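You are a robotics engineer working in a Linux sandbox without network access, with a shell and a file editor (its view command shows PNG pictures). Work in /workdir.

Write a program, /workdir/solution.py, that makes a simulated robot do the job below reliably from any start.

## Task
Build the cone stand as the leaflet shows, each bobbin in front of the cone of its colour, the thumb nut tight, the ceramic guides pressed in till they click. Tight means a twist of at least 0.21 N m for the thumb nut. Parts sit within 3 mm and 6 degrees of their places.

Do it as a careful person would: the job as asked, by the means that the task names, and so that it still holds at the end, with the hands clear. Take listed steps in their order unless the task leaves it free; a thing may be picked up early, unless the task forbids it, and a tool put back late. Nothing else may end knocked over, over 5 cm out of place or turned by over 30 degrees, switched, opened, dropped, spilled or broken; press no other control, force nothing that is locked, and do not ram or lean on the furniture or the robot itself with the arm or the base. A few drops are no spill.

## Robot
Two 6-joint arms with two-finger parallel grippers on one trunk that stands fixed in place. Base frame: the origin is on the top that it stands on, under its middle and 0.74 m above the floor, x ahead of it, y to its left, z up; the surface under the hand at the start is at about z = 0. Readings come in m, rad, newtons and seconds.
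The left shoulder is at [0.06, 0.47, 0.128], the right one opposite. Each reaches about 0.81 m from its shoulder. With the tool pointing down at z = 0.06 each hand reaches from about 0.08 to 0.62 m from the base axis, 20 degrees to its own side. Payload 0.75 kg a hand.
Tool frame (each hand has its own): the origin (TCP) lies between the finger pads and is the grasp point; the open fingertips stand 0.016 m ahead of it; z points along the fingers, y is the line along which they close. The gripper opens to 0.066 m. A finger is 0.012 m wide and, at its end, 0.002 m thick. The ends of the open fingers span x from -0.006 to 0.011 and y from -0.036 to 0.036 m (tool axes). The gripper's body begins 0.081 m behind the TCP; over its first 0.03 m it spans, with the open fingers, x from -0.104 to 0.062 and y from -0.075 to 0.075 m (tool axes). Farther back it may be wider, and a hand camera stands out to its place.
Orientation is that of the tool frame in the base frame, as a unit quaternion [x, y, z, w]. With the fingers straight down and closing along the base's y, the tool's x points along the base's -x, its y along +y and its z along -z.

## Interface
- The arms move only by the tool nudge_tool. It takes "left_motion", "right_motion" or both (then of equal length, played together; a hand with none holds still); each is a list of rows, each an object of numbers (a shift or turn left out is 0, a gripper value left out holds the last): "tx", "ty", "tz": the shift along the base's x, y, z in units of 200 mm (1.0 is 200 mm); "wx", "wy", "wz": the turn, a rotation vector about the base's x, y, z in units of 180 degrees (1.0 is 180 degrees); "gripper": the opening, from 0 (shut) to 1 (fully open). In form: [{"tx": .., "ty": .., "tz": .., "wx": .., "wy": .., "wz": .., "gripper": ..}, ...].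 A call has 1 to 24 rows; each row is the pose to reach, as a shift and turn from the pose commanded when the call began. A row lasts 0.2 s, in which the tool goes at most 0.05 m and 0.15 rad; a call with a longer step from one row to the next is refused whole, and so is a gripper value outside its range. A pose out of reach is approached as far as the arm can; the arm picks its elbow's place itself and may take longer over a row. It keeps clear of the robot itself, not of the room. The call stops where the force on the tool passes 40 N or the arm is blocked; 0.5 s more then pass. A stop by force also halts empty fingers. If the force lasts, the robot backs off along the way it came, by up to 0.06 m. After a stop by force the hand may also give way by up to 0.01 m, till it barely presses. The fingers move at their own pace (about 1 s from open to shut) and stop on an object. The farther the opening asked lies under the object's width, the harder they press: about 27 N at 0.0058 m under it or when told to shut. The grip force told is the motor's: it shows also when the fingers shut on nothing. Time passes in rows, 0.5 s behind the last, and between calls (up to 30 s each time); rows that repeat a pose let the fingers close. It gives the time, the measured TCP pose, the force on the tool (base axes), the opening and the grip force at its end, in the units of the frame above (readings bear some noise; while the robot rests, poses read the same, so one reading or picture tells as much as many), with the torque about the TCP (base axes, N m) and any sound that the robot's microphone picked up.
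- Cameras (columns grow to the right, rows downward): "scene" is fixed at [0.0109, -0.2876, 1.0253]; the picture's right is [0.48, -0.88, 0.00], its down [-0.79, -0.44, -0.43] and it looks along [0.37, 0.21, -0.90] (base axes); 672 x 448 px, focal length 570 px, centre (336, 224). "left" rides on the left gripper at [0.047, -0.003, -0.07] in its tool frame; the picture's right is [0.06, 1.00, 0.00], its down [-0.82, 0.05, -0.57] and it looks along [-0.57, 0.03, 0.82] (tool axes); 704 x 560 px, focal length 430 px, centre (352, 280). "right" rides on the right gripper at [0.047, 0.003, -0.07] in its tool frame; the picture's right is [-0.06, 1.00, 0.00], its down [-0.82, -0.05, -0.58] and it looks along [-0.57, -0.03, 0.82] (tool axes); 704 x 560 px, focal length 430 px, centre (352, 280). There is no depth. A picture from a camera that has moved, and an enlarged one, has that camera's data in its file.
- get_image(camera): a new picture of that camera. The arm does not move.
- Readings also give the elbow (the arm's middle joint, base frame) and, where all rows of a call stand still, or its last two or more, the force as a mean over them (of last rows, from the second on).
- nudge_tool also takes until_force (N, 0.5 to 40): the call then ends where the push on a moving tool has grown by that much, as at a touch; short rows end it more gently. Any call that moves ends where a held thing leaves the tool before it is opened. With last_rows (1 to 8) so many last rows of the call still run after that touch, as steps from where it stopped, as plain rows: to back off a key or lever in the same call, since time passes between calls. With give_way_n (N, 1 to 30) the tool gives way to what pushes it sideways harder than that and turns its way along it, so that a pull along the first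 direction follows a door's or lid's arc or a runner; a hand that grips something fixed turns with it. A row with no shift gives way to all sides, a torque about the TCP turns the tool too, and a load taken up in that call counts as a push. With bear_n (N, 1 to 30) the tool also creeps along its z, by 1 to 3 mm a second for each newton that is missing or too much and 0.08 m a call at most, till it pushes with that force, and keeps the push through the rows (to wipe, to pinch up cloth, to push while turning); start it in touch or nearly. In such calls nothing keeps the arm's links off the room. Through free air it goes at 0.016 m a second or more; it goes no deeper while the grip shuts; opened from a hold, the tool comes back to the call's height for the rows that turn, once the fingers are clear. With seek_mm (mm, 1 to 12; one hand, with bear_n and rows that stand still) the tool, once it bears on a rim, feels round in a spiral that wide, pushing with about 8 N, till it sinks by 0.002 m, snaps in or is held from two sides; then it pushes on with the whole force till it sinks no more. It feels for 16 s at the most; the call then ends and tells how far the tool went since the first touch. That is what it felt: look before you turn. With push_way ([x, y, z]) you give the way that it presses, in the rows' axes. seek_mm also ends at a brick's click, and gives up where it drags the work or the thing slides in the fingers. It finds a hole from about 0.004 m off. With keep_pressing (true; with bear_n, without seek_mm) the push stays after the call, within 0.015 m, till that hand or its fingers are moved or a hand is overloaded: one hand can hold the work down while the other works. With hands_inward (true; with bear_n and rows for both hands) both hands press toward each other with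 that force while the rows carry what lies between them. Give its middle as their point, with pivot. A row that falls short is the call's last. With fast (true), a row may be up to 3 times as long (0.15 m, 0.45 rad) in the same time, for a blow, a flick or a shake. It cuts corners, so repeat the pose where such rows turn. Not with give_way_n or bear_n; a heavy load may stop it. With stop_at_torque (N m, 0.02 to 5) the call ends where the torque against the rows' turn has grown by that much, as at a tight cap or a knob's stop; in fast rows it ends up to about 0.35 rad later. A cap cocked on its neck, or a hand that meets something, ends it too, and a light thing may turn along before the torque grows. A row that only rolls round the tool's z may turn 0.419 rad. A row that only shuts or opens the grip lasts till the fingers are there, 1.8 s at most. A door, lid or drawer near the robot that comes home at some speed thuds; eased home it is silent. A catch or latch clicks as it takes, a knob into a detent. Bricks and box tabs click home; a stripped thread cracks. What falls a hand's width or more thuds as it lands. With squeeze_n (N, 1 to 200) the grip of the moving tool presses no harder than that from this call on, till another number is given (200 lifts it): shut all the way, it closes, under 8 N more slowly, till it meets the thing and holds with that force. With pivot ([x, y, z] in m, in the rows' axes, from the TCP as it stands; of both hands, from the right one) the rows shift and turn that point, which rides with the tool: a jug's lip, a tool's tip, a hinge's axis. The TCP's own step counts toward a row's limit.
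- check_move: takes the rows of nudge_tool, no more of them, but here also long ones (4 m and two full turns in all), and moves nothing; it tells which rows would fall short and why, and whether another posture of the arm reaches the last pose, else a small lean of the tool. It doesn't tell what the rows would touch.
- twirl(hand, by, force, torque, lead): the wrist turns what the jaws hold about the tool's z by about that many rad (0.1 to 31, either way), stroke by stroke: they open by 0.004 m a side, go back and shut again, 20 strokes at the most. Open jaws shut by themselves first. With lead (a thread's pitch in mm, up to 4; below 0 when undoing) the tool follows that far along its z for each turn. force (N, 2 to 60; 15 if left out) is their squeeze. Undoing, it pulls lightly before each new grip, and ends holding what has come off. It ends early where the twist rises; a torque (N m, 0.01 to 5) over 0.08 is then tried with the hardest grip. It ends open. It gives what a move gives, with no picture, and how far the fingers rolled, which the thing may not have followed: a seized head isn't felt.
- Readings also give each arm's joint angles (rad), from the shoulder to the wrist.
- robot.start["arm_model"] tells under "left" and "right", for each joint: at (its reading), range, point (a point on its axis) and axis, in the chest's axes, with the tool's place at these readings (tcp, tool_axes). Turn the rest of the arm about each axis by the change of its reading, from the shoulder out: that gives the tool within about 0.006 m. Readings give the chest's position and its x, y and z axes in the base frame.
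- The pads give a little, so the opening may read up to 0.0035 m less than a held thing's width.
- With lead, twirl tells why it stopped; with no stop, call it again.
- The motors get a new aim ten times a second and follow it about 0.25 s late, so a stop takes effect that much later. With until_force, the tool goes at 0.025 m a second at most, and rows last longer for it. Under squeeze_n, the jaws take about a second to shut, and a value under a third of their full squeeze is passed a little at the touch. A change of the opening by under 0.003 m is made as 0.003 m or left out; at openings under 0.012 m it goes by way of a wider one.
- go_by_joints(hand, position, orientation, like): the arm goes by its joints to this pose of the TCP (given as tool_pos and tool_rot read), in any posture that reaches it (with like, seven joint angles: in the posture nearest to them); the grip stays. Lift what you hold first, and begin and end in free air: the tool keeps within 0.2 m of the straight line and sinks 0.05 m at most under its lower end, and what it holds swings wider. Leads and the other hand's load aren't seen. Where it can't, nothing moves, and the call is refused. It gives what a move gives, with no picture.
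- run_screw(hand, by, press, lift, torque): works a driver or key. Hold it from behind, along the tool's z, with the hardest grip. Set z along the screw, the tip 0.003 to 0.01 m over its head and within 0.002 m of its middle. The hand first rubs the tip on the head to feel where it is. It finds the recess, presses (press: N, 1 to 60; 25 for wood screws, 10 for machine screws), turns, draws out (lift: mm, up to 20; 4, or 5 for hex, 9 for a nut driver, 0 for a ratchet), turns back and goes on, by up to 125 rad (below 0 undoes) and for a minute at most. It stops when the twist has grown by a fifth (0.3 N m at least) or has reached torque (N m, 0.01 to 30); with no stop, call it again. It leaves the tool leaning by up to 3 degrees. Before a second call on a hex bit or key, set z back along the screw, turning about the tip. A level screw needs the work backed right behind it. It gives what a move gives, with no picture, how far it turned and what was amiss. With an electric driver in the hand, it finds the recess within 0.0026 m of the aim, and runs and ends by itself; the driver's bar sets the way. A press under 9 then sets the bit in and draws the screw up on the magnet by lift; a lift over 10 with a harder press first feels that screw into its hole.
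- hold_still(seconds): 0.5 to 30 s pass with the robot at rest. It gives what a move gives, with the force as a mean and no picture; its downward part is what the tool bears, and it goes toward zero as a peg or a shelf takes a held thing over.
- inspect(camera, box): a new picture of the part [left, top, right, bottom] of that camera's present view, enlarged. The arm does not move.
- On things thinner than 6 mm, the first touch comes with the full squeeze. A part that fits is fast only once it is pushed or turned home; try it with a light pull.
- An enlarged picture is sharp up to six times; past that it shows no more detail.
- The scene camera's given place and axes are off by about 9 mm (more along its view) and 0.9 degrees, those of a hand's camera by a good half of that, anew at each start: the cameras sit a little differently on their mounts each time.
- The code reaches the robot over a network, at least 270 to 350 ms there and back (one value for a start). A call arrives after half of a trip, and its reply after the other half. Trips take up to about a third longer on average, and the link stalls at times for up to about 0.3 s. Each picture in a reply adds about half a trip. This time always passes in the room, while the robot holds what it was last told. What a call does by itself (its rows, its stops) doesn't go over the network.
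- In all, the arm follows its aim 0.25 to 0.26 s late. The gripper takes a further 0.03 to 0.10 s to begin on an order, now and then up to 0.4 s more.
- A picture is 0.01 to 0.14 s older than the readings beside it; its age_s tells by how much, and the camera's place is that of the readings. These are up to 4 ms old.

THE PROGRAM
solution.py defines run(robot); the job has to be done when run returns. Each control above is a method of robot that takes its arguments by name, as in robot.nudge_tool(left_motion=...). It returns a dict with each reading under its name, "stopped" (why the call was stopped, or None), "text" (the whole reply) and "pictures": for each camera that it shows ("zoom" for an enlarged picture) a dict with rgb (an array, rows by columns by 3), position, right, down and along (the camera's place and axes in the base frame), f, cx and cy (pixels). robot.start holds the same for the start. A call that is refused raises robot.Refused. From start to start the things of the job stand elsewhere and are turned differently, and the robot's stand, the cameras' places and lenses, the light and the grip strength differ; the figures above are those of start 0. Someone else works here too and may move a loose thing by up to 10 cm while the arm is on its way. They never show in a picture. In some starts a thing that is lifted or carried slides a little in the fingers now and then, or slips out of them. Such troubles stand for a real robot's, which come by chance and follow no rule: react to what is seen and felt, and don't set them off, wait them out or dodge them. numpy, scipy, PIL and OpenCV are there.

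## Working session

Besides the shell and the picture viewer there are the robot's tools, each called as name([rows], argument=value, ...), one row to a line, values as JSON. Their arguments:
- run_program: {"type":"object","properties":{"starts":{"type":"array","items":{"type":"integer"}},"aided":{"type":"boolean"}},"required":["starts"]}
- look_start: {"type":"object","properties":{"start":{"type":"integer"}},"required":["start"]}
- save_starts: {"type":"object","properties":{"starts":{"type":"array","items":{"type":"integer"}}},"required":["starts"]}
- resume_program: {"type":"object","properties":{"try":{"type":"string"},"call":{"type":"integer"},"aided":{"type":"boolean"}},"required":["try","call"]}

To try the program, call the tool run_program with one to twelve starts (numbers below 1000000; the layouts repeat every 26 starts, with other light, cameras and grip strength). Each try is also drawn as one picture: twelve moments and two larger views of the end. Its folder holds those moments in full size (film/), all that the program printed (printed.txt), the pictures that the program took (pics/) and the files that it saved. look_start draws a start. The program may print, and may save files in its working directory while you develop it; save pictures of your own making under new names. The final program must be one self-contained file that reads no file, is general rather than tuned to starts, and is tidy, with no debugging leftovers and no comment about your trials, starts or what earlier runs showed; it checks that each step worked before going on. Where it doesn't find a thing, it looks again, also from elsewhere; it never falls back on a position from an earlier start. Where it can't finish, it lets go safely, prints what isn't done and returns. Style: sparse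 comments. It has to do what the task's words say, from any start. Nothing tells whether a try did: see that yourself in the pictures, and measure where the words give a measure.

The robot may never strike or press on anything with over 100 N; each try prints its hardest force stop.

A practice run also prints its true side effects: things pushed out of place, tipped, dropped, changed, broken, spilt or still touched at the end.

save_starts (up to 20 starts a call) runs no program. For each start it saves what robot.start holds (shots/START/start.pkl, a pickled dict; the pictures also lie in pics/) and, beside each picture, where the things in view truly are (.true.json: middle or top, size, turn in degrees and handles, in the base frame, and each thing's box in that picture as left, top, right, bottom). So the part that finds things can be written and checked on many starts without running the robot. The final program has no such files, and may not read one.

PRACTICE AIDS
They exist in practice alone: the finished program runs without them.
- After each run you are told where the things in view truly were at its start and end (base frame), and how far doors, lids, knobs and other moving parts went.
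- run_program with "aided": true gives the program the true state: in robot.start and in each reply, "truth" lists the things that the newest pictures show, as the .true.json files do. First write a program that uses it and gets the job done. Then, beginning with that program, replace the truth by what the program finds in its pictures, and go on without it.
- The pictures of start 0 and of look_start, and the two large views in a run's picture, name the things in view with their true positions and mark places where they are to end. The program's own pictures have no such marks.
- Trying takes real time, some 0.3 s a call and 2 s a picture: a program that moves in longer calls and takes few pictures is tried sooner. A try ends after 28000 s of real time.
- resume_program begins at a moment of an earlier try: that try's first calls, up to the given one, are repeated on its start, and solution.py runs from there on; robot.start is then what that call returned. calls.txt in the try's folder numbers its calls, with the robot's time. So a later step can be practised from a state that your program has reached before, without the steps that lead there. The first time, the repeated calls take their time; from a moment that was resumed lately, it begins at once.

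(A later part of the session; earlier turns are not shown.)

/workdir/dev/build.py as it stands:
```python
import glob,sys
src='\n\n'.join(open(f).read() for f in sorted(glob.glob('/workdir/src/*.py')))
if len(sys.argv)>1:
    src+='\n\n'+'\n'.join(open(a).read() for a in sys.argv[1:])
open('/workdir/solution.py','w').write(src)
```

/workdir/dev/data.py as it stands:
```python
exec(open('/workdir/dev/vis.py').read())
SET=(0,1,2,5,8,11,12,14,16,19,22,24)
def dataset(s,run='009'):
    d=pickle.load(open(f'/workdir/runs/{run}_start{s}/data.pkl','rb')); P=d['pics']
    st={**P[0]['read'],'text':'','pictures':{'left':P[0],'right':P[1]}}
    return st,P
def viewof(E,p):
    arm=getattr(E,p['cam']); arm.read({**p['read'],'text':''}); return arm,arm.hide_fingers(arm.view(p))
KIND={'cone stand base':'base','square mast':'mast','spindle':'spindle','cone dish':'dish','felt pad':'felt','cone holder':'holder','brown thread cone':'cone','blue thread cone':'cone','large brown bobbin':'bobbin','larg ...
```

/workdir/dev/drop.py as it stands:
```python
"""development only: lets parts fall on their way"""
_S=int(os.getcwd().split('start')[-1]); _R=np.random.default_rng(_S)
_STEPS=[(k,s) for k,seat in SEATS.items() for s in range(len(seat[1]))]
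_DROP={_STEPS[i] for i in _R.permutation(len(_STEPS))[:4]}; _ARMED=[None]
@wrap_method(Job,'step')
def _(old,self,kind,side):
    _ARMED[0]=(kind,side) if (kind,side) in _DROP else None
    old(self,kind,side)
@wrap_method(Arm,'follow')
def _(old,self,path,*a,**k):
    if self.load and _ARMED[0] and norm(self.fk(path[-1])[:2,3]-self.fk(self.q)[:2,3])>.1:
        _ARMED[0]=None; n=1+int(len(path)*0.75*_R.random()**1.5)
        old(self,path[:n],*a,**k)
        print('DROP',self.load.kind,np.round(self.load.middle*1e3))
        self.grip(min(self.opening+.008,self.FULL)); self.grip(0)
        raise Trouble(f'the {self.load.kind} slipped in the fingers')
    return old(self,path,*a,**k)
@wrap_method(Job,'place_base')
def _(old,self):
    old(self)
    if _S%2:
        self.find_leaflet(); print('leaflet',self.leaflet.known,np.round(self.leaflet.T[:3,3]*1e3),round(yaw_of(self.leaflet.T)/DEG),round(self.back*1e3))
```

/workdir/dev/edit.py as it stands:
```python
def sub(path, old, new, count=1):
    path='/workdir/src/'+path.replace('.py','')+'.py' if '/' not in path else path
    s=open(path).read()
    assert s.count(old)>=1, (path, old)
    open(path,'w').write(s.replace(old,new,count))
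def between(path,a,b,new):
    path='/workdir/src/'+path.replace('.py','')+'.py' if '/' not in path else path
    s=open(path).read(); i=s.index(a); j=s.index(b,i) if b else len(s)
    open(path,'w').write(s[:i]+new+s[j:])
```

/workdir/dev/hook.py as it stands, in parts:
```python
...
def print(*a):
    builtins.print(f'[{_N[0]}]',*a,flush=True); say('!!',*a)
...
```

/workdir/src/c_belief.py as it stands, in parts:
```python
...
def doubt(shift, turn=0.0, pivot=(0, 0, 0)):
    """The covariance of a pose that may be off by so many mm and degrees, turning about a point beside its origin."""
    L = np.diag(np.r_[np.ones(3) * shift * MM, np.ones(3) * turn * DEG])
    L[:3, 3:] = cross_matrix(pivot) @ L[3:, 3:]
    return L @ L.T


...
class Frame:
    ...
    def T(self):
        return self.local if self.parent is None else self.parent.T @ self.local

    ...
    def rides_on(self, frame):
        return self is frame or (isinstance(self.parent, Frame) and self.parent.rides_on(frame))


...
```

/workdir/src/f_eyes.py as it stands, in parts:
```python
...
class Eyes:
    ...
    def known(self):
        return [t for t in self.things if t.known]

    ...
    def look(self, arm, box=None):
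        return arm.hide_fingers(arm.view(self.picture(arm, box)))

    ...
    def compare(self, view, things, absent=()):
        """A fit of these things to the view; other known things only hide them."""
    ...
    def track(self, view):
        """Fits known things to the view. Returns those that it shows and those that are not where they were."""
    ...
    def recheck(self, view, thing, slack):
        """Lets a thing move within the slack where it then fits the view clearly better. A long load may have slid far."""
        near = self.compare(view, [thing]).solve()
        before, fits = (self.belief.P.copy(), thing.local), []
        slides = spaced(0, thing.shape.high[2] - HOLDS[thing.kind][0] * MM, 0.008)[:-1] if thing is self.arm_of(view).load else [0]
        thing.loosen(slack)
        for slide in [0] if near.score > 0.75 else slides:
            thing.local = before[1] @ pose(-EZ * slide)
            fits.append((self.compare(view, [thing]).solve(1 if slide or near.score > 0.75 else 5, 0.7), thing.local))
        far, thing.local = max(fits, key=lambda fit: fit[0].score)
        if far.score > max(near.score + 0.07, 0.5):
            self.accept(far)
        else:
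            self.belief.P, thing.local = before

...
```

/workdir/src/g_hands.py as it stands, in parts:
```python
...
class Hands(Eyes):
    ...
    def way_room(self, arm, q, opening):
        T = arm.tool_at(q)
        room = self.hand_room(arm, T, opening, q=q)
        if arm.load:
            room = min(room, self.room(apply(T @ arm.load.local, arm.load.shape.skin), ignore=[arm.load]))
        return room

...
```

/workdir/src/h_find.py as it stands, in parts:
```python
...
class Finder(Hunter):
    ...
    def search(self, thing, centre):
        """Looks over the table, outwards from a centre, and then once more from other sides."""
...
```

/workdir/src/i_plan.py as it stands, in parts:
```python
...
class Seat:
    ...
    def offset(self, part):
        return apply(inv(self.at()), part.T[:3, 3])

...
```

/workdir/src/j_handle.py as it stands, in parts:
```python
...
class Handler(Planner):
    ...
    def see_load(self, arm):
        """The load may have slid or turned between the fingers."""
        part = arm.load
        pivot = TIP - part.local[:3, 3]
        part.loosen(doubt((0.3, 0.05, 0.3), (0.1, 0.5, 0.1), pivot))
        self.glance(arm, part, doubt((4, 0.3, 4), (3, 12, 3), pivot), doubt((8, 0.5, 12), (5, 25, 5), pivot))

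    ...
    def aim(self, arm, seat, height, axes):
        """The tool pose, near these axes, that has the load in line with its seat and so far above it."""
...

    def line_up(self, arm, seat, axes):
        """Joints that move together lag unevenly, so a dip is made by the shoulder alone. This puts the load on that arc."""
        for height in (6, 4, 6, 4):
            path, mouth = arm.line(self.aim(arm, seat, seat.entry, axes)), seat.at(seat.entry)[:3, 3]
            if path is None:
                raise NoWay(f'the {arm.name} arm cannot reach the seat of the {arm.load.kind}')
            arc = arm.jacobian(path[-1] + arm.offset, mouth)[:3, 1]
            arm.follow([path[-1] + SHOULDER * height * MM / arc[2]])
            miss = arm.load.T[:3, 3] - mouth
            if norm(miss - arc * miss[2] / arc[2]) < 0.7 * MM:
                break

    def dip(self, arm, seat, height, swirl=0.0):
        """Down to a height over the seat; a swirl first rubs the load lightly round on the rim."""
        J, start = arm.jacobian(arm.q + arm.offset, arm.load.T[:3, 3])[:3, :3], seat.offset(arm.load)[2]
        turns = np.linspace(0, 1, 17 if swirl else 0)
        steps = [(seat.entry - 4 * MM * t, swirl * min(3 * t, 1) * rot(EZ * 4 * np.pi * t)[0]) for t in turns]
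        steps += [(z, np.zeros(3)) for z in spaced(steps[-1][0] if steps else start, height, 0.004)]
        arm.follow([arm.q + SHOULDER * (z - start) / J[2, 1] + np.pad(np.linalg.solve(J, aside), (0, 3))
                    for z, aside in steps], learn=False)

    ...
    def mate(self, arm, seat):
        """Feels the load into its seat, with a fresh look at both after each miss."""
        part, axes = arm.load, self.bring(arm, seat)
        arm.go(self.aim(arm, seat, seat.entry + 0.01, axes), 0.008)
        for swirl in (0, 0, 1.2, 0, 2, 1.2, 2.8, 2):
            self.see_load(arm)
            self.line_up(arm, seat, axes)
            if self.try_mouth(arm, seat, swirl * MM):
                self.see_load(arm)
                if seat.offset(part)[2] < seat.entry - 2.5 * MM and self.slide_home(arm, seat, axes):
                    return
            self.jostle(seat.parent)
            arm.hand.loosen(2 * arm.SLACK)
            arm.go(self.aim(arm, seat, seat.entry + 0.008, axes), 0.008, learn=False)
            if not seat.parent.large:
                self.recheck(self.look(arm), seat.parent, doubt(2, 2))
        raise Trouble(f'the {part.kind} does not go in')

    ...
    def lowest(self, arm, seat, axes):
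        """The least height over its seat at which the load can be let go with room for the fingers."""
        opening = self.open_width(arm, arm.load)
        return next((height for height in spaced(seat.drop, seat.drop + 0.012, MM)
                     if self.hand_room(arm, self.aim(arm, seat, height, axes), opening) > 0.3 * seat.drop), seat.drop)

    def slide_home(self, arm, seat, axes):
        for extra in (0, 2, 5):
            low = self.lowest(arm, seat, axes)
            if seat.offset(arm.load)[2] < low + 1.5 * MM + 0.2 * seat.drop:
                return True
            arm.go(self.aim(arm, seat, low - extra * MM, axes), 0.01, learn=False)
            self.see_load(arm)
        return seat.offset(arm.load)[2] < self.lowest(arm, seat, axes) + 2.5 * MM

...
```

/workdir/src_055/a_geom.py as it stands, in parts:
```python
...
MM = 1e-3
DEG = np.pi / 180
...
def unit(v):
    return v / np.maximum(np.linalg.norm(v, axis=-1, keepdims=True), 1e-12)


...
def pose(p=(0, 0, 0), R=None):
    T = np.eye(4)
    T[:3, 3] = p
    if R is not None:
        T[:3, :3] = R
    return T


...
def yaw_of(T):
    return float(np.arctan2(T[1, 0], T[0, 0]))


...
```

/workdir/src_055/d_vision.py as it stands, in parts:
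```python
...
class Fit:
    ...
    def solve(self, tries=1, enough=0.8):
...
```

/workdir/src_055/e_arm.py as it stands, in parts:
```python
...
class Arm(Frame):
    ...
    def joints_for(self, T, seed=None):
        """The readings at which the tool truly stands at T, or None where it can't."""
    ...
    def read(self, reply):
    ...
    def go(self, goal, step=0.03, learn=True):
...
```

View /workdir/v/a.png

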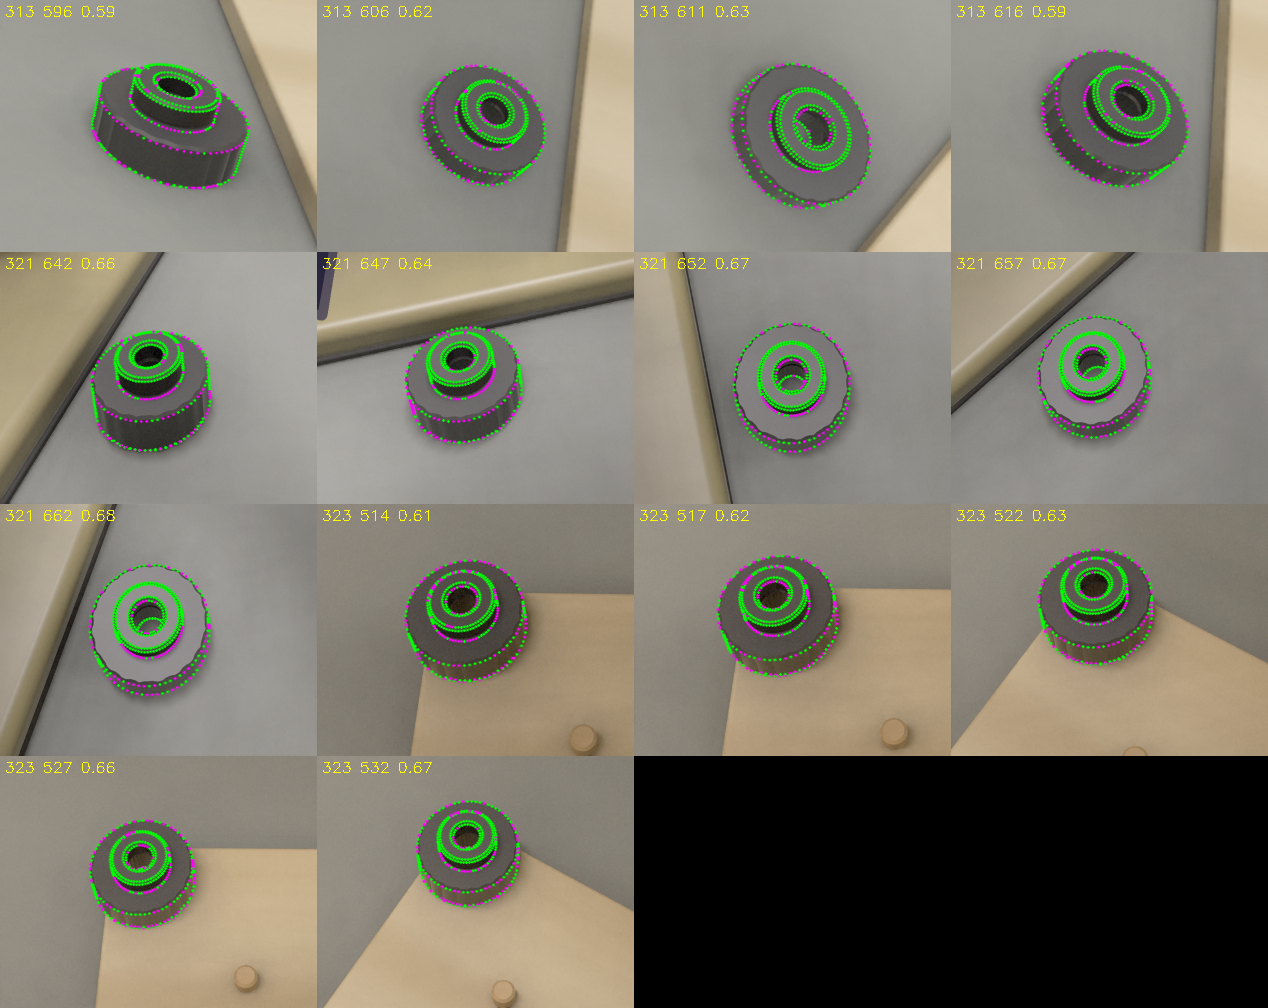

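```bash
cd /workdir; cat dev/dips.py; for r in 052 055 056; do python3 dev/dips.py $r; done 2>&1 | cut -c1-220; grep -h "recheck moved" runs/05[256]_start*/log.txt | awk '{print $4}' | sort | uniq -c
```

```text
import sys,re,glob,collections
rows=collections.defaultdict(list)
for d in sorted(glob.glob(f'/workdir/runs/{sys.argv[1]}_start*')):
    L=open(d+'/log.txt').read().split('== checkpoint ')[1:]
    calls=[int(b.split()[2]) for b in L]
    for i,b in enumerate(L):
        name=b.split()[0].rstrip('01')
        if i+1<len(L): n=calls[i+1]-calls[i]
        else: n=int(re.findall(r'(\d+) (?:go|grip)',b)[-1])-calls[i] if re.findall(r'(\d+) (?:go|grip)',b) else 0
        t=re.findall(r'plan .*? tilt (-?\d+)',b)
        rows[name].append(f"{n}({','.join(t).replace('-0','0')})")
print(' '.join(d.split('start')[1] for d in sorted(glob.glob(f'/workdir/runs/{sys.argv[1]}_start*'))))
for k,v in rows.items(): print(k,' '.join(v))
262 265 266 267 268 271 272 275 276 279 282 284
base 22() 19() 17() 21() 20() 19() 19() 20() 17() 21() 17() 18()
bobbin 24(8) 22(0) 25(0) 23(0) 27(8) 23(0) 22(8) 23(0) 28(15) 25(8) 22(0) 23(0) 25(8) 28(8) 24(15) 24(0) 22(15) 33(0,0) 25(8) 22(8) 24(8) 22(8) 28(8) 26(8)
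spindle 31(15) 30(15) 30(15) 24(23) 42(15) 35(15) 34(23) 33(15) 26(0) 35(23) 31(15) 27(23) 31(30) 25(23) 31(15) 32(15) 29(15) 103(15) 27(0) 27(30) 34(15) 23(15) 50(23) 22(15)
dish 24(23) 25(23) 23(23) 29(23) 21(23) 24(23) 22(30) 24(8) 27(8) 27(30) 22(15) 26(38) 24(30) 23(15) 22(15) 23(23) 27(23) 22(30) 24(0) 25(30) 22(23) 27(23) 26(30) 22(23)
felt 22(23) 25(23) 25(15) 24(23) 24(23) 21(23) 21(23) 26(0) 24(0) 21(30) 22(15) 24(23) 23(30) 22(15) 22(15) 25(23) 23(15) 25(23) 21(0) 22(30) 35(23) 23(23) 24(30) 23(15)
holder 26(23) 25(60) 24(23) 41(-120,-53) 25(23) 28(60) 22(30) 23(0) 23(0) 25(60) 25(23) 24(60) 27(30) 22(15) 21(23) 21(23) 28(23) 24(23) 25(0) 24(60) 32(23) 41(105,60) 26(60) 24(23)
cone 29(30) 28(23) 27(23) 26(30) 37(23) 30(23) 33(30) 27(0) 23(0) 26(30) 30(23) 36(30) 25(38) 24(23) 35(23) 28(30) 29(23) 32(30) 23(8) 29(38) 26(30) 29(23) 24(30) 24(23)
mast 29(0) 35(0) 60(0) 26(0) 28(0) 29(0) 55(0) 35(0) 28(0) 26(0) 25(0) 26(0)
guidearm 89(0,0) 25(0) 28(8) 25(8) 26(8) 25(8) 38(0) 25(8) 23(8) 29(0) 29(8) 24(0)
washer 26(8) 23(0) 27(8) 21(8) 21(8) 25(0) 22(0) 22(0) 26(8) 21(0) 22(8) 20(0)
nut 110(0,0) 101(0) 149(0) 94(0) 114(0) 93(0) 102(0) 91(0) 147(0) 93(0) 96(0) 101(0)
guide 33(0) 36(8) 34(0) 32(8) 39(53) 32(8) 49(90,60) 32(15) 36(23) 66(0) 34(0) 33(15) 30(0) 30(0) 28(0) 31(8) 36(60) 29(0) 31(15) 30(0) 30(8) 64(90,60,0) 31(0) 51(90,60)
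square 6() 6() 6() 6() 15() 6() 6() 6() 4() 6() 4() 13()
end 0() 0() 0() 0() 0() 0() 0() 0() 0() 0() 0() 0()
286 287 289 290 295 296 299 300 303 304 307 309
base 18() 20() 22() 19() 36() 24() 17() 22() 17() 18() 17() 39()
bobbin 33(23) 22(0) 27(8) 32(8) 29(8) 33(0) 23(8) 24(8) 23(0) 22(8) 25(15) 27(8) 35(15) 28(0) 27(8) 23(0) 27(0) 29(0) 36(15) 25(0) 21(15) 26(0) 26(0) 23(0)
spindle 30(15) 23(23) 29(23) 44(15) 26(8) 40(23) 32(23) 28(23) 27(15) 29(15) 30(8) 30(23) 36(23) 25(15) 28(15) 23(15) 36(0) 29(30) 42(15) 28(15) 32(30) 38(0) 28(15) 25(23)
dish 24(15) 25(23) 24(30) 29(15) 27(8) 28(30) 24(23) 25(30) 23(23) 24(23) 24(8) 25(30) 28(23) 27(23) 24(23) 24(15) 27(0) 24(30) 24(23) 29(23) 24(30) 22(8) 25(15) 22(30)
felt 25(15) 21(23) 28(23) 22(15) 24(8) 67(30) 28(23) 31(23) 25(23) 23(23) 26(0) 24(30) 24(23) 22(15) 24(23) 21(15) 121(0,0,0) 22(30) 23(23) 24(23) 24(30) 23(0) 21(15) 25(23)
holder 26(15) 27(23) 27(30) 24(15) 33(8) 26(30) 24(23) 23(30) 26(23) 26(23) 58(0,0) 26(30) 27(23) 23(23) 28(23) 33(15) 24(0) 43(30) 30(23) 27(23) 23(38) 24(0) 24(15) 22(30)
cone 26(23) 32(30) 27(30) 39(15) 30(15) 28(30) 24(30) 25(30) 28(23) 28(23) 35(8) 31(30) 31(30) 29(23) 39(23,30) 26(23) 29(8) 31(38) 30(30) 32(23) 31(45) 23(8) 28(23) 28(30)
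mast 27(0) 44(0) 25(0) 25(0) 48(0) 37(0) 66(0) 63(0) 29(0) 40(0) 57(0) 27(0)
guidearm 24(8) 38(8,8) 23(0) 24(0) 24(8) 30(0) 28(8) 35(0) 29(8) 29(8) 28(8) 25(0)
washer 23(8) 28(8) 21(0) 25(8) 23(8) 24(8) 27(8) 22(0) 29(8) 22(0) 63(8) 24(0)
nut 98(0) 97(0) 97(0) 92(0) 99(0) 86(0) 112(0) 105(0) 103(0) 99(0) 87(0)
guide 31(0) 35(8) 33(8) 32(0) 39(15) 38(0) 28(0) 28(8) 29(15) 32(0) 37(15) 30(0) 36(8) 39(0) 28(0) 28(15) 37(15) 31(30) 29(15) 36(0) 31(0) 34(53)
square 15() 15() 14() 15() 4() 6() 6() 17() 4() 15() 17()
end 0() 0() 0() 0() 0() 0() 0() 0() 0() 0() 0()
312 313 314 315 317 318 321 323 324 327 329 332
base 19() 22() 20() 24() 19() 17() 22() 21() 23() 24() 45() 20()
bobbin 25(15) 23(0) 25(15) 24(8) 23(8) 50(0,15) 25(0) 34(8) 27(0) 24(0) 40(0,-23) 26(0) 46(0,0) 41(8,-8) 32(8) 32(8) 58(0) 41(8,0) 33(15) 24(0) 24(0) 25(0) 30(8) 28(0)
spindle 41(15) 26(23) 24(23) 23(15) 27(15) 23(15) 24(8) 58(23,23) 35(15) 24(23) 32(15) 54(15,15) 26(8) 26(23) 32(15) 25(23) 26(23) 28(15) 23(15) 0() 61(8,90,60) 33(23) 26(0) 22(30)
dish 28(15) 27(30) 22(23) 21(15) 25(23) 38(23,30) 22(8) 24(30) 23(23) 24(30) 38(23,23) 27(30) 25(8) 26(23) 23(15) 22(23) 37(30,30) 24(15) 46(0,30) 26(30)
felt 28(15) 25(23) 41(23,30) 22(15) 42(23,15) 39(23,23) 37(8,8) 26(30) 21(15) 21(23) 23(23) 66(23,23,15) 23(8) 25(23) 23(15) 26(23) 42(30,38) 22(15) 26(0) 24(30)
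holder 40(15,38) 26(23) 21(30) 21(15) 28(30) 24(60) 21(15) 26(30) 32(23) 83(-120,143,98,60) 25(23) 24(60) 24(8) 25(23) 44(23,23) 28(60) 25(45) 21(15) 26(0) 60(30,30)
cone 30(23) 85(30,30,45) 25(30) 58(23,60) 25(30) 35(23) 27(15) 36(38) 42(23,38) 25(30) 27(30) 34(38) 21(15) 120(30,-68,-45,30) 30(23) 24(30) 27(30) 29(23) 26(15) 30(38)
mast 28(0) 42(0) 37(0) 27(0) 26(0) 41(0) 72(0) 38(0) 37(0) 78(0,60)
guidearm 42(8,0) 137(8,8,0) 24(0) 281(0,0,23,0,23,0,0,8,30) 51(0) 28(8) 43(0,0) 32(8) 38(0) 86(0,23)
washer 26(8) 21(0) 21(8) 40(0,0) 24(8) 37(0,0) 38(0,0) 24(0) 23(8)
nut 93(0) 14(0) 91(0) 90(0) 100(0) 14(0) 15(0) 97(0) 95(0)
guide 58(0,0) 32(8) 33(0) 29(8) 27(0) 78(8,60) 36(53) 32(8) 163(0,-128,-90,60,90,60) 33(0) 33(8) 60(90,53)
square 44() 15() 6() 6() 6() 6()
end 0() 0() 0() 0() 0() 0()
      5 bobbin
      5 cone
     27 felt
     27 guide
     11 holder
      8 mast
      1 nut
     28 spindle
```

```bash
cd /workdir; python3 - <<'E'
import glob,re
for d in sorted(glob.glob('runs/05[256]_start*')):
    L=open(d+'/log.txt').read().split('== checkpoint ')
    for b in L:
        if b.startswith('guidearm'):
            lines=b.split('\n'); out=[]
            for i,l in enumerate(lines):
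                m=re.search(r'grip (\d+)',l)
                if m and 28<=int(m[1])<=31:
                    tr=[x for x in lines[:i] if 'track' in x][-1]
                    out.append(' '.join(re.findall(r'mast\d+|MISS mast \S+',tr)) or '-')
            print(d[5:],out,end='; ')
E
```

```text
052_start262 ['MISS mast 0.30']; 052_start265 ['MISS mast 0.36']; 052_start266 ['mast55']; 052_start267 ['MISS mast 0.33']; 052_start268 ['MISS mast 0.31']; 052_start271 ['mast71']; 052_start272 ['MISS mast 0.35']; 052_start275 ['MISS mast 0.32']; 052_start276 ['mast74']; 052_start279 ['mast42']; 052_start282 ['mast58']; 052_start284 ['MISS mast 0.39']; 055_start286 ['mast69']; 055_start287 ['MISS mast 0.35']; 055_start289 ['mast46']; 055_start290 ['mast59']; 055_start295 ['mast64']; 055_start296 ['mast45']; 055_start299 ['MISS mast 0.33']; 055_start300 ['mast52']; 055_start303 ['mast44']; 055_start304 ['mast69']; 055_start307 ['mast57']; 055_start309 ['MISS mast 0.32']; 056_start312 ['-', 'mast52']; 056_start313 ['-', '-', '-', 'MISS mast 0.27']; 056_start314 ['MISS mast 0.21']; 056_start315 ['-', '-', 'MISS mast 0.31', 'MISS mast 0.39', 'MISS mast 0.26', 'MISS mast 0.12', 'MISS mast 0.35', 'MISS mast 0.23']; 056_start317 ['mast61']; 056_start318 ['MISS mast 0.33']; 056_start321 ['-', 'mast61']; 056_start323 ['mast63']; 056_start324 ['mast43']; 056_start332 ['-', 'mast65']; 
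```

```bash
cd /workdir; cat dev/ov.py; for s in 265 271 268; do awk '/checkpoint guidearm/,/checkpoint washer/' runs/052_start$s/log.txt | grep -E "track|grip|off" | cut -c1-130; echo; done
```

```text
import sys,cv2,numpy as np,glob
run=glob.glob(f'/workdir/runs/{sys.argv[1]}*')[0]; nc=int(sys.argv[3]) if len(sys.argv)>3 else 2; sc=float(sys.argv[4]) if len(sys.argv)>4 else 1
ims=[cv2.resize(cv2.imread(f'{run}/ov/{int(n):04d}.jpg'),None,fx=sc,fy=sc,interpolation=cv2.INTER_AREA) for n in sys.argv[2].split(',')]
H=max(i.shape[0] for i in ims); W=max(i.shape[1] for i in ims)
ims=[cv2.copyMakeBorder(i,0,H-i.shape[0],0,W-i.shape[1],0) for i in ims]
while len(ims)%nc: ims.append(ims[0]*0)
cv2.imwrite('/workdir/v/a.png',np.vstack([np.hstack(ims[i:i+nc]) for i in range(0,len(ims),nc)]))
  [464] track 0.86 z1.9 0.3s righ92 guid87 wash87 nut85 guid87 guid80
    off [   0.9 -325.6 -198.2] tilt 0.2
  [466] track 0.84 z1.4 0.4s base93 righ90 guid79 guid87 MISS bobbin 0.33
  [468] track 0.87 z1.2 0.2s base88 righ88 guid89 guid92
  470 grip 23.6
  [474] track 0.87 z2.0 0.4s base88 left96 righ95 bobb88 bobb74 guid89 nut89 guid78
  [476] track 0.87 z1.2 0.4s base92 left95 righ94 bobb90 bobb86 guid90 nut88 guid76
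    off [-0.7 -1.4 28.8] tilt 0.7
    off [ 0.9  0.8 17.4] tilt 0.9
    off [ 0.9  0.8 17.4] tilt 0.9
  [480] track 0.85 z1.0 0.6s base92 left95 righ92 bobb84 bobb78 guid87 nut84 guid75
    off [ 0.9  1.  17.9] tilt 0.8
    off [ 0.9  1.  17.9] tilt 0.8
  [482] track 0.85 z0.8 0.5s base92 left94 righ96 bobb90 bobb86 mast71 guid88 nut86 guid72
    off [ 0.1 -0.4  0.2] tilt 0.3
  [484] track 0.87 z0.6 0.7s base95 left97 righ94 bobb92 bobb84 guid83 nut84 MISS mast 0.36
  485 grip 30.4
  [487] track 0.87 z0.9 0.5s base95 left97 righ93 bobb94 bobb86 mast80 guid85 nut85 guid75
    off [ 0.  -0.  -0.9] tilt 0.1

  [387] track 0.86 z3.1 0.4s righ90 guid89 wash85 nut86 guid85 guid80
    off [   5.  -369.9 -198.2] tilt 0.1
  [389] track 0.83 z2.3 0.2s righ82 guid88
  [391] track 0.83 z1.3 0.2s righ83 guid88
  393 grip 23.7
  [396] track 0.82 z1.8 0.4s base84 left94 righ90 bobb65 guid87 nut80
  [398] track 0.82 z0.7 0.4s base88 left94 righ89 bobb81 guid78 nut76
    off [-0.8 -0.6 29.1] tilt 0.8
    off [-0.   1.  16.7] tilt 1.2
    off [-0.   1.  16.7] tilt 1.2
  [401] track 0.84 z0.8 0.3s base88 left93 righ87 bobb90 guid76 nut54
    off [-0.3  0.5 16.7] tilt 1.2
    off [-0.3  0.5 16.7] tilt 1.2
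  [403] track 0.82 z1.7 0.3s base90 left89 righ78 bobb87 mast75 guid81
    off [-0.2 -0.4  2.7] tilt 0.3
  [405] track 0.76 z1.1 0.3s base89 left88 righ79 bobb95 mast46 guid83
    off [ 0.3  0.4 -0.8] tilt 0.3
  [407] track 0.78 z2.4 0.4s base89 left86 bobb88 mast71 guid84
  408 grip 29.6
  [410] track 0.84 z0.8 0.3s base89 left93 righ87 bobb94 mast80 guid82 dish82
    off [ 0.  -0.1 -0.5] tilt 0.1

  [389] track 0.76 z2.3 0.3s righ84 guid82 wash65 nut65 guid70 guid68
    off [ 333.1   35.  -197.7] tilt 0.1
  [391] track 0.75 z1.4 0.2s base93 righ79 guid74 guid63 dish71
  [393] track 0.74 z1.1 0.2s base92 righ74 guid78 guid68
  398 grip 23.8
  [401] track 0.78 z2.1 0.3s base66 left80 bobb77 guid85
  [403] track 0.79 z0.8 0.2s base71 left84 bobb76 guid85 dish56
    off [ 0.8 -0.3 26.9] tilt 0.4
    off [-1.   0.4 17.9] tilt 0.7
    off [-1.   0.4 17.9] tilt 0.7
  [406] track 0.78 z0.8 0.3s base78 left82 bobb79 guid81 dish59
    off [-1.3  0.1 18.3] tilt 0.7
    off [-1.3  0.1 18.3] tilt 0.7
  [408] track 0.77 z2.1 0.4s base75 left85 bobb82 mast59 guid82 dish75 cone76
    off [-0.2 -0.4 -0. ] tilt 0.2
  [410] track 0.77 z0.6 0.4s base82 left78 bobb67 bobb80 guid77 MISS mast 0.31
  411 grip 29.8
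  [413] track 0.78 z1.8 0.3s base75 left82 bobb80 mast65 guid90 dish72 cone65
    off [-0.3 -0.2 -0.6] tilt 1.1
```

```bash
cd /workdir; python3 dev/ov.py 052_start265 476,482,484,487 2 0.9
```

```text
(no output)
```

View /workdir/v/a.png

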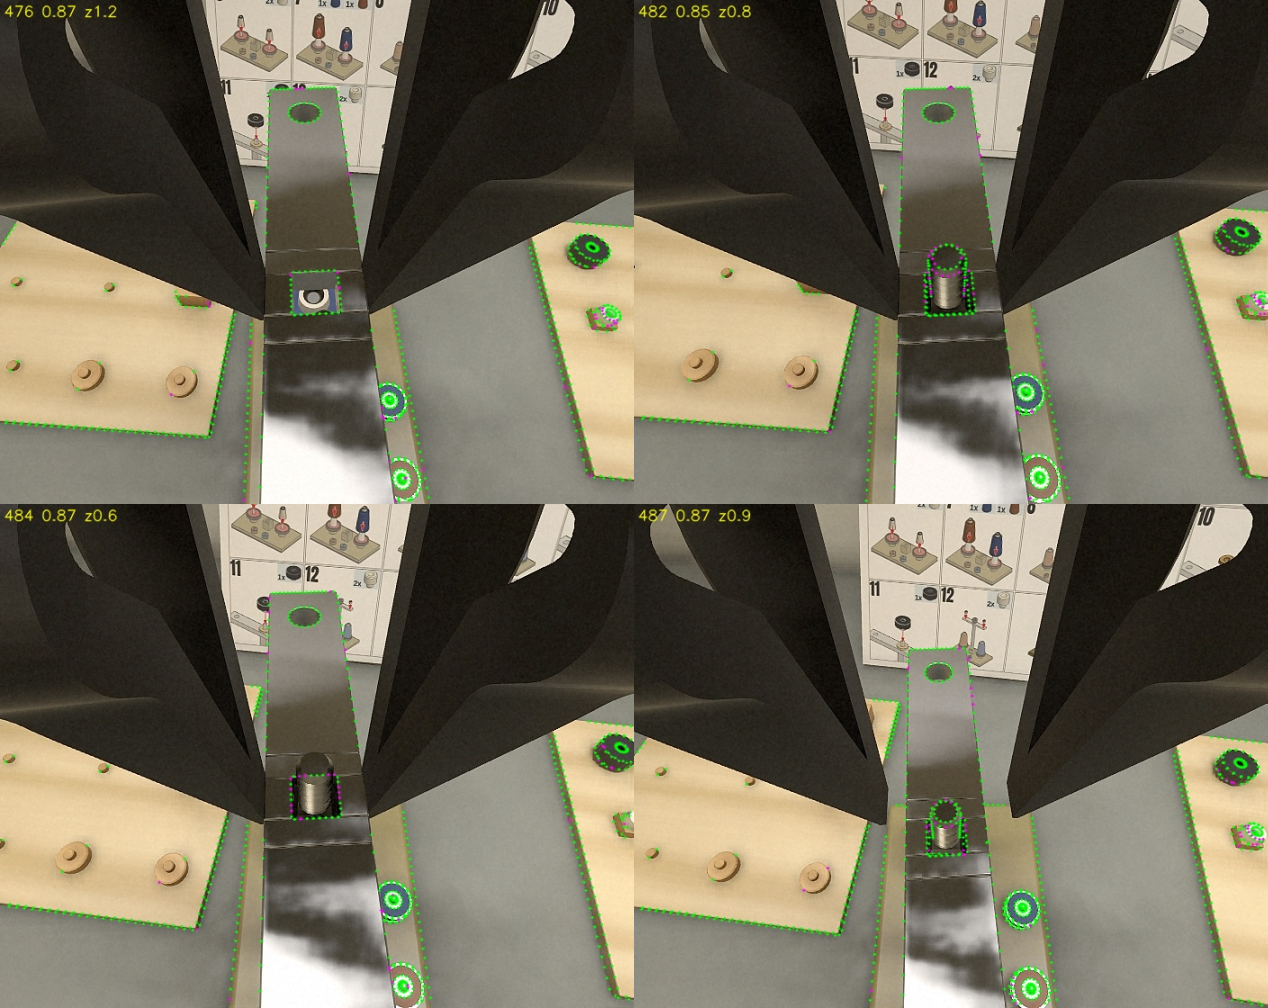

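```bash
cd /workdir; export OMP_NUM_THREADS=1; python3 - <<'E'
exec(open('/workdir/dev/edit.py').read())
sub('j_handle','''        arm.go(self.aim(arm, seat, seat.entry + 0.01, axes), 0.008)
        for swirl in (0, 0, 1.2, 0, 2, 1.2, 2.8, 2):
            self.see_load(arm)
''','''        arm.go(self.aim(arm, seat, seat.entry + 0.01, axes), 0.008)
        for misses, swirl in enumerate((0, 0, 1.2, 0, 2, 1.2, 2.8, 2)):
            if part.kind == 'guide arm' or misses and not seat.parent.large:
                self.see_seat(arm, seat, axes)
            self.see_load(arm)
''')
sub('j_handle','''            if not seat.parent.large:
                self.recheck(self.look(arm), seat.parent, doubt(2, 2))
''','')
sub('j_handle','''    def line_up(self, arm, seat, axes):
''','''    def see_seat(self, arm, seat, axes):
        """The load hides its seat from the camera, so it steps aside for a look."""
        height = seat.entry + 0.012
        for step in (0.035, -0.035):
            aside = pose(step * unit(axes[:, 1] * (1, 1, 0))) @ self.aim(arm, seat, height, axes)
            q = arm.joints_for(aside, arm.q)
            if q is not None and self.way_room(arm, q, arm.opening) > 8 * MM:
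                arm.go(aside, 0.012)
                view = self.look(arm)
                self.recheck(view, seat.parent, doubt(1, 1.5))
                self.track(view)
                arm.go(self.aim(arm, seat, height, axes), 0.012)
                return

    def line_up(self, arm, seat, axes):
''')
sub('j_handle','''        steps = [(seat.entry - 4 * MM * t, swirl''','''        steps = [(min(seat.entry, start) - 4 * MM * t, swirl''')
sub('j_handle','''        for extra in (0, 2, 5):
            low = self.lowest(arm, seat, axes)
            if seat.offset(arm.load)[2] < low + 1.5 * MM + 0.2 * seat.drop:
                return True
''','''        for extra, swirl in ((0, 0), (2, 0), (5, 1.5), (5, 2.5)):
            low, height = self.lowest(arm, seat, axes), seat.offset(arm.load)[2]
            if height < low + 1.5 * MM + 0.2 * seat.drop:
                return True
            if swirl and height > low + 4 * MM:
                self.dip(arm, seat, height - 5 * MM, swirl * MM)
''')
sub('f_eyes','''        near = self.compare(view, [thing]).solve()
''','''        group = [t for t in self.known() if t.rides_on(thing)]
        near = self.compare(view, group).solve()
''')
sub('f_eyes','''fits.append((self.compare(view, [thing]).solve(''','''fits.append((self.compare(view, group).solve(''')
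E
sed -n 1,140p src/d_vision.py
```

```text
# ---------------------------------------------------------------- pictures

class Body:
    """A shape at a pose, as a picture is compared with it. `spread` maps a fit's unknowns to its shift and turn."""

    def __init__(self, shape, T, spread=None, traced=True):
        self.shape, self.T, self.spread, self.traced = shape, T.copy(), spread, traced
        self.support = self.seen = self.weakest = 0.0


class View:
    BINS = 8

    def __init__(self, picture, camera):
        self.rgb = np.ascontiguousarray(picture['rgb'])
        self.h, self.w = self.rgb.shape[:2]
        self.f, self.c = picture['f'], np.array([picture['cx'], picture['cy']]) - 0.5
        self.camera, self.T = camera, camera.T
        self.blocked = np.zeros((self.h, self.w), bool)
        self.smooth = cv2.GaussianBlur(np.log(self.rgb.astype(np.float32) + 40), (0, 0), 0.8)
        self.gx = cv2.Sobel(self.smooth, cv2.CV_32F, 1, 0, scale=1 / 8)
        self.gy = cv2.Sobel(self.smooth, cv2.CV_32F, 0, 1, scale=1 / 8)
        self.floor = max(0.004, 1.6 * float(np.median(np.sqrt((self.gx[::3, ::3] ** 2 + self.gy[::3, ::3] ** 2).sum(2)))))
        self.maps = None

    def project(self, P):
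        C = (np.asarray(P) - self.T[:3, 3]) @ self.T[:3, :3]
        return self.f * C[..., :2] / np.maximum(C[..., 2:], 1e-4) + self.c

    def rays(self, uv):
        d = (np.asarray(uv, float) - self.c) / self.f
        return np.concatenate([d, np.ones_like(d[..., :1])], -1) @ self.T[:3, :3].T

    def on_level(self, uv, z):
        d = self.rays(uv)
        return self.T[:3, 3] + d * (z - self.T[2, 3]) / np.minimum(d[..., 2:], -1e-3)

    def clear(self, uv, margin=3):
        x, y = np.rint(uv[..., 0]).astype(int), np.rint(uv[..., 1]).astype(int)
        inside = (x >= margin) & (x < self.w - margin) & (y >= margin) & (y < self.h - margin)
        return inside & ~self.blocked[np.clip(y, 0, self.h - 1), np.clip(x, 0, self.w - 1)]

    def distances(self):
        """Per edge direction, the distance in pixels to the nearest edge that runs that way."""
        if self.maps is None:
            xx, xy, yy = (self.gx ** 2).sum(2), (self.gx * self.gy).sum(2), (self.gy ** 2).sum(2)
            phi = 0.5 * np.arctan2(2 * xy, xx - yy)
            size = np.sqrt(0.5 * (xx + yy + np.hypot(2 * xy, xx - yy))) * (300 / self.floor)
            size = np.minimum(size, 30000)
            edge = cv2.Canny((size * np.cos(phi)).astype(np.int16), (size * np.sin(phi)).astype(np.int16),
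                             500, 1000, L2gradient=True) > 0
            ys, xs = np.nonzero(edge & ~self.blocked)
            self.maps = np.empty((self.BINS, self.h, self.w), np.float32)
            for k in range(self.BINS):
                near = np.abs(wrap(phi[ys, xs] - k * np.pi / self.BINS, np.pi)) < 0.9 * np.pi / self.BINS
                empty = np.ones((self.h, self.w), np.uint8)
                empty[ys[near], xs[near]] = 0
                self.maps[k] = np.minimum(cv2.distanceTransform(empty, cv2.DIST_L2, 3), 99)
        return self.maps

    def nearness(self, uv, normal, width):
        """How near each model point lies to an edge of its direction, 0 to 1."""
        k = np.rint(np.arctan2(normal[..., 1], normal[..., 0]) / np.pi * self.BINS).astype(int) % self.BINS
        x, y = np.rint(uv[..., 0]).astype(int), np.rint(uv[..., 1]).astype(int)
        d = self.distances()[k, np.clip(y, 0, self.h - 1), np.clip(x, 0, self.w - 1)]
        return np.where(self.clear(uv, 1), 1 / (1 + (d / width) ** 2), 0.3)

    def edges_across(self, uv, normal, reach):
        """Along each normal: offsets of the edges found there and their strengths, 0 to 1."""
        d = np.arange(-reach - 1, reach + 1.01, 0.5, dtype=np.float32)
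        at = (uv[:, None] + d[None, :, None] * normal[:, None]).astype(np.float32)
        gx, gy = (cv2.remap(g, at, None, cv2.INTER_CUBIC, borderMode=cv2.BORDER_REPLICATE) for g in (self.gx, self.gy))
        nx, ny = normal[:, None, None, 0], normal[:, None, None, 1]
        g = np.sqrt(((gx * nx + gy * ny) ** 2).sum(2))
        side = np.sqrt(((gy * nx - gx * ny) ** 2).sum(2))
        a, b, c = g[:, :-2], g[:, 1:-1], g[:, 2:]
        peak = (b >= a) & (b > c) & (side[:, 1:-1] < 0.6 * b + 0.5 * self.floor)
        offset = d[1:-1] + 0.25 * (a - c) / np.minimum(a - 2 * b + c, -1e-9) * peak
        b = np.maximum(b - 0.6 * self.floor, 0)
        return offset, peak * b / (b + 3 * self.floor)


def camera_pose(picture):
    R = np.column_stack([picture['right'], picture['down'], picture['along']])
    u, _, vt = np.linalg.svd(R)
    return pose(picture['position'], u @ vt)


def first_hit(bodies, eye, D):
    best = np.full(len(D), np.inf)
    length2 = (D * D).sum(1)
    for b in bodies:
        c = apply(b.T, b.shape.centre) - eye
        close = np.flatnonzero(c @ c - (D @ c) ** 2 / length2 < b.shape.radius ** 2)
        if len(close):
            best[close] = np.minimum(best[close], b.shape.hit(apply(inv(b.T), eye), D[close] @ b.T[:3, :3]))
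    return best


def trace(view, bodies, step=6, whole=False):
    """The edge points of the bodies that face the camera: place, tangent, weight and owner."""
    eye = view.T[:3, 3]
    found = [np.zeros((0, 8))]
    for i, b in enumerate(bodies):
        if b.traced:
            e = b.shape.edges(apply(inv(b.T), eye), step / view.f)
            P = apply(b.T, e[:, :3])
            keep = (view.clear(view.project(P)) | whole) & ((P - eye) @ view.T[:3, 2] > 0.02)
            found.append(np.c_[P, e[:, 3:6] @ b.T[:3, :3].T, e[:, 6], np.full(len(e), i)][keep])
    e = np.vstack(found)
    D = e[:, :3] - eye
    depth = np.linalg.norm(D, axis=1)
    across = np.cross(D, e[:, 3:6]) / depth[:, None]
    shown = np.linalg.norm(across, axis=1) > 0.25
    across = unit(across) * (depth * 0.7 / view.f)[:, None]
    limit = 1 - (1.5 * MM + 2 * depth / view.f) / depth
    both = first_hit(bodies, eye, np.vstack([D + across, D - across])).reshape(2, -1)
    e = e[shown & (both.max(0) > limit)]
    return e[:, :3], e[:, 3:6], e[:, 6], e[:, 7].astype(int)


class Fit:
    """Moves the camera and the bodies, within their spreads, till the model's edges lie on the picture's."""

    def __init__(self, view, bodies, spread):
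        self.view, self.bodies, self.spread = view, bodies, spread
        self.start = view.T.copy(), [b.T.copy() for b in bodies]
        self.z = np.zeros(spread.shape[1])
        self.score, self.cov = 0.0, np.eye(len(self.z))

    def put(self, z):
        self.z = z
        self.view.T = shifted(self.start[0], self.spread @ z)
        for b, T in zip(self.bodies, self.start[1]):
            if b.spread is not None:
                b.T = shifted(T, b.spread @ z)

    def sample(self, step):
        self.P, self.tangent, self.weight, self.owner = trace(self.view, self.bodies, step)
        self.local = np.zeros_like(self.P)
```

```bash
cd /workdir; sed -n 140,293p src/d_vision.py
```

```text
        self.local = np.zeros_like(self.P)
        for i in np.unique(self.owner):
            self.local[self.owner == i] = apply(inv(self.bodies[i].T), self.P[self.owner == i])

    def linearise(self):
        """Picture places, normals and the motion of each point with each unknown."""
        view, P = self.view, self.P
        for i in np.unique(self.owner):
            P[self.owner == i] = apply(self.bodies[i].T, self.local[self.owner == i])
        R, eye = view.T[:3, :3], view.T[:3, 3]
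        C = (P - eye) @ R
        lens = (R.T[None, :2] - C[:, :2, None] / C[:, 2, None, None] * R[:, 2]) * (view.f / C[:, 2])[:, None, None]
        t = unit(np.einsum('nij,nj->ni', lens, self.tangent))

        def motion(rows, origin):
            return np.concatenate([lens[rows], np.cross((P[rows] - origin)[:, None], lens[rows])], 2)

        J = -motion(slice(None), eye) @ self.spread
        for i in np.unique(self.owner):
            b, rows = self.bodies[i], self.owner == i
            if b.spread is not None:
                J[rows] += motion(rows, b.T[:3, 3]) @ b.spread
        return view.project(P), np.c_[-t[:, 1], t[:, 0]], J

    def search(self, seed, count=400, rounds=7):
        """A coarse search by chance over the whole spread. Returns a few different good guesses."""
        self.sample(9)
        if len(self.P) < 8:
            return [self.z]
        uv, normal, J = self.linearise()
        rng = np.random.default_rng(seed)
        pick = rng.permutation(len(uv))[:220]
        uv, normal, J, w = uv[pick], normal[pick], J[pick], self.weight[pick] / self.weight[pick].sum()
        gain, axes = np.linalg.eigh(np.einsum('nik,nil->kl', J, J) / len(uv))
        gain = np.sqrt(np.maximum(gain, 1e-9))
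        Z = rng.normal(size=(3 * count, len(self.z))) * 1.2 * (gain > 1.5) @ axes.T
        Z[0] = 0
        first = np.clip(0.4 * gain.max(), 2.0, 14)
        for width in np.geomspace(first, 1.5, rounds):
            moved = uv + (Z @ J.reshape(-1, len(self.z)).T).reshape(len(Z), -1, 2)
            score = self.view.nearness(moved, normal, width) @ w - 0.002 * ((Z + self.z) ** 2).sum(1)
            best = Z[np.argsort(-score)[:count // 10]]
            jitter = np.minimum(0.8 * width / gain, 0.7) * rng.normal(size=(count, len(self.z))) @ axes.T
            Z = np.vstack([best, best[(rng.random(count) ** 2 * len(best)).astype(int)] + jitter])
        guesses = []
        for z in best:
            if len(guesses) < 3 and all(norm((z - other) @ axes * gain) > 3 for other in guesses):
                guesses.append(z)
        return [self.z + z for z in guesses]

    def refine(self, widths=(3, 2, 1.4, 1, 0.8, 0.7)):
        for n, width in enumerate(widths):
            if n % 3 == 0:
                self.sample(6)
            if len(self.P) < 6:
                self.score = 0.0
                for b in self.bodies:
                    b.support = b.seen = b.weakest = 0.0
                return self
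            uv, normal, J = self.linearise()
            A = np.einsum('ni,nik->nk', normal, J)
            offset, strength = self.view.edges_across(uv, normal, np.ceil(2.5 * width + 1))
            dz, rows = np.zeros_like(self.z), np.arange(len(uv))
            for _ in range(3):
                like = strength ** 2 / (1 + ((offset - (A @ dz)[:, None]) / (1.3 * width)) ** 2) ** 2
                k = like.argmax(1)
                w = self.weight * like[rows, k] / 1.0 ** 2
                H = (A.T * w) @ A + np.eye(len(dz))
                dz = np.linalg.solve(H, A.T @ (w * offset[rows, k]) - self.z)
            self.put(self.z + dz)
        self.miss = offset[rows, k] - A @ dz
        self.uv, self.normal = uv + J @ dz, normal
        self.match = (strength > 0.2).astype(float) * np.exp(-0.5 * ((offset - (A @ dz)[:, None]) / 1.0) ** 2)
        self.match = self.match.max(1)
        self.cov = np.linalg.inv(H)
        for i, b in enumerate(self.bodies):
            rows = self.owner == i
            b.seen = float(self.weight[rows].sum())
            b.support = float(self.match[rows] @ self.weight[rows] / (b.seen + 2))
            ways = (normal[rows] @ unit(np.array([[1, 0], [1, 1], [0, 1], [-1, 1]])).T) ** 4 * self.weight[rows, None]
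            b.weakest = float((self.match[rows] @ ways / (ways.sum(0) + 1)).min())
        self.score = float(self.match @ self.weight / (self.weight.sum() + 2))
        return self

    def solve(self, tries=1, enough=0.8):
        results = []
        for seed in range(tries):
            if seed % 2:
                self.put(np.random.default_rng(seed).normal(size=len(self.z)))
            for z in self.search(seed):
                self.put(z)
                self.refine((3, 2, 1.2))
                results.append((self.score - 0.002 * self.z @ self.z, self.z))
            self.put(max(results, key=lambda r: r[0])[1])
            if self.refine((1.5, 1, 0.7)).score > enough:
                break
        return self


def tone(rgb):
    v = np.log(np.maximum(rgb, 0) + 10)
    return np.stack([v.mean(-1), v[..., 0] - v[..., 1], v[..., 2] - v[..., 1]], -1)


def likeness(tones, kind, name):
    """How well each tone meets a colour of this kind of thing, 0 to 1."""
    def like(wanted):
        tolerance = np.array([0.45, 0.11, 0.13]) + 0.15 * np.abs(wanted) * (0, 1, 1)
        return np.exp(-0.5 * (((tones - wanted) / tolerance) ** 2).sum(-1))

    own = like(COLOURS[kind][name])
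    return np.maximum(own, like(THREAD[name])) if kind == 'bobbin' else own


def surface_tones(view, bodies, body, count=10):
    """The tones of a grid of pixels that show this body."""
    corners = view.project(apply(body.T, body.shape.skin))
    low, high = np.clip(corners.min(0), 0, (view.w, view.h)), np.clip(corners.max(0), 0, (view.w, view.h))
    uv = np.stack(np.meshgrid(*np.linspace(low, high, count + 2)[1:-1].T), -1).reshape(-1, 2)
    uv = uv[view.clear(uv)]
    D, eye = view.rays(uv), view.T[:3, 3]
    own = first_hit([body], eye, D)
    uv = np.rint(uv[np.isfinite(own) & (own <= first_hit(bodies, eye, D))]).astype(int)
    return tone(np.exp(view.smooth[uv[:, 1], uv[:, 0]]) - 40)


def scan(view, shape, poses, tile, width, painted):
    """Slides the shape about each pose by up to half a tile. Returns the poses at which edges and colour fit, best first."""
    def paint(uv):
        x, y = np.rint(np.clip(uv, 0, (view.w - 1, view.h - 1))).astype(int).T
        return painted[y, x].T

    inside = shape.skin[np.random.default_rng(0).permutation(len(shape.skin))[:24]] * 0.75 + 0.25 * shape.centre
    results = []
    for T in poses:
        depth = norm(apply(T, shape.centre) - view.T[:3, 3])
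        line = spaced(-tile / 2, tile / 2, 1.2 * width * depth / view.f)
        shifts = np.stack(np.meshgrid(line, line, 0.0), -1).reshape(-1, 1, 3)
        uv = view.project(apply(T, inside) + shifts)
        clear = view.clear(uv, 1)
        colour = np.where(clear, paint(uv), 0.3).mean(1) * (clear.mean(1) > 0.25)
        shifts, colour = shifts[colour > 0.33], colour[colour > 0.33]
        if not len(colour):
            continue
        P, tangent, weight, _ = trace(view, [Body(shape, T)], max(6, 0.12 * shape.radius * view.f / depth), whole=True)
        if len(P) < 8:
            continue
        normal = unit(view.project(P + MM * tangent) - view.project(P))[:, ::-1] * (-1, 1)
        uv = view.project(P + shifts)
        contrast = np.abs(paint(uv + 1.3 * width * normal) - paint(uv - 1.3 * width * normal))
        edges = view.nearness(uv, normal, width) + np.where(view.clear(uv, 1), contrast, 0.1)
        score = edges @ weight / weight.sum() + 0.4 * colour
        results.append((score.max(), pose(shifts[score.argmax(), 0]) @ T))
    return sorted(results, key=lambda r: -r[0])
```

```bash
cd /workdir; export OMP_NUM_THREADS=1; python3 dev/build.py; timeout 500 python3 dev/sim.py 2 1 3 2>&1 | tail -5
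python3 - <<'E'
exec(open('/workdir/dev/edit.py').read())
sub('/workdir/dev/drop.py',"[:4]}; _ARMED","[:2]}|{('nut',0) if _S%3 else ('guide arm',0)}; _ARMED")
sub('/workdir/dev/drop.py',"print('leaflet',self.leaflet.known,np.round(self.leaflet.T[:3,3]*1e3),round(yaw_of(self.leaflet.T)/DEG),round(self.back*1e3))","print('leaflet',round(self.back*1e3))")
E
python3 dev/build.py dev/hook.py dev/drop.py
```

```text
                                     ~~~~~~~~~~~~^^^^^^^^^^
  File "/workdir/src/f_eyes.py", line 23, in picture
    return self.robot.get_image(camera=arm.name)['pictures'][arm.name]
           ^^^^^^^^^^^^^^^^^^^^
AttributeError: 'Fake' object has no attribute 'get_image'
```

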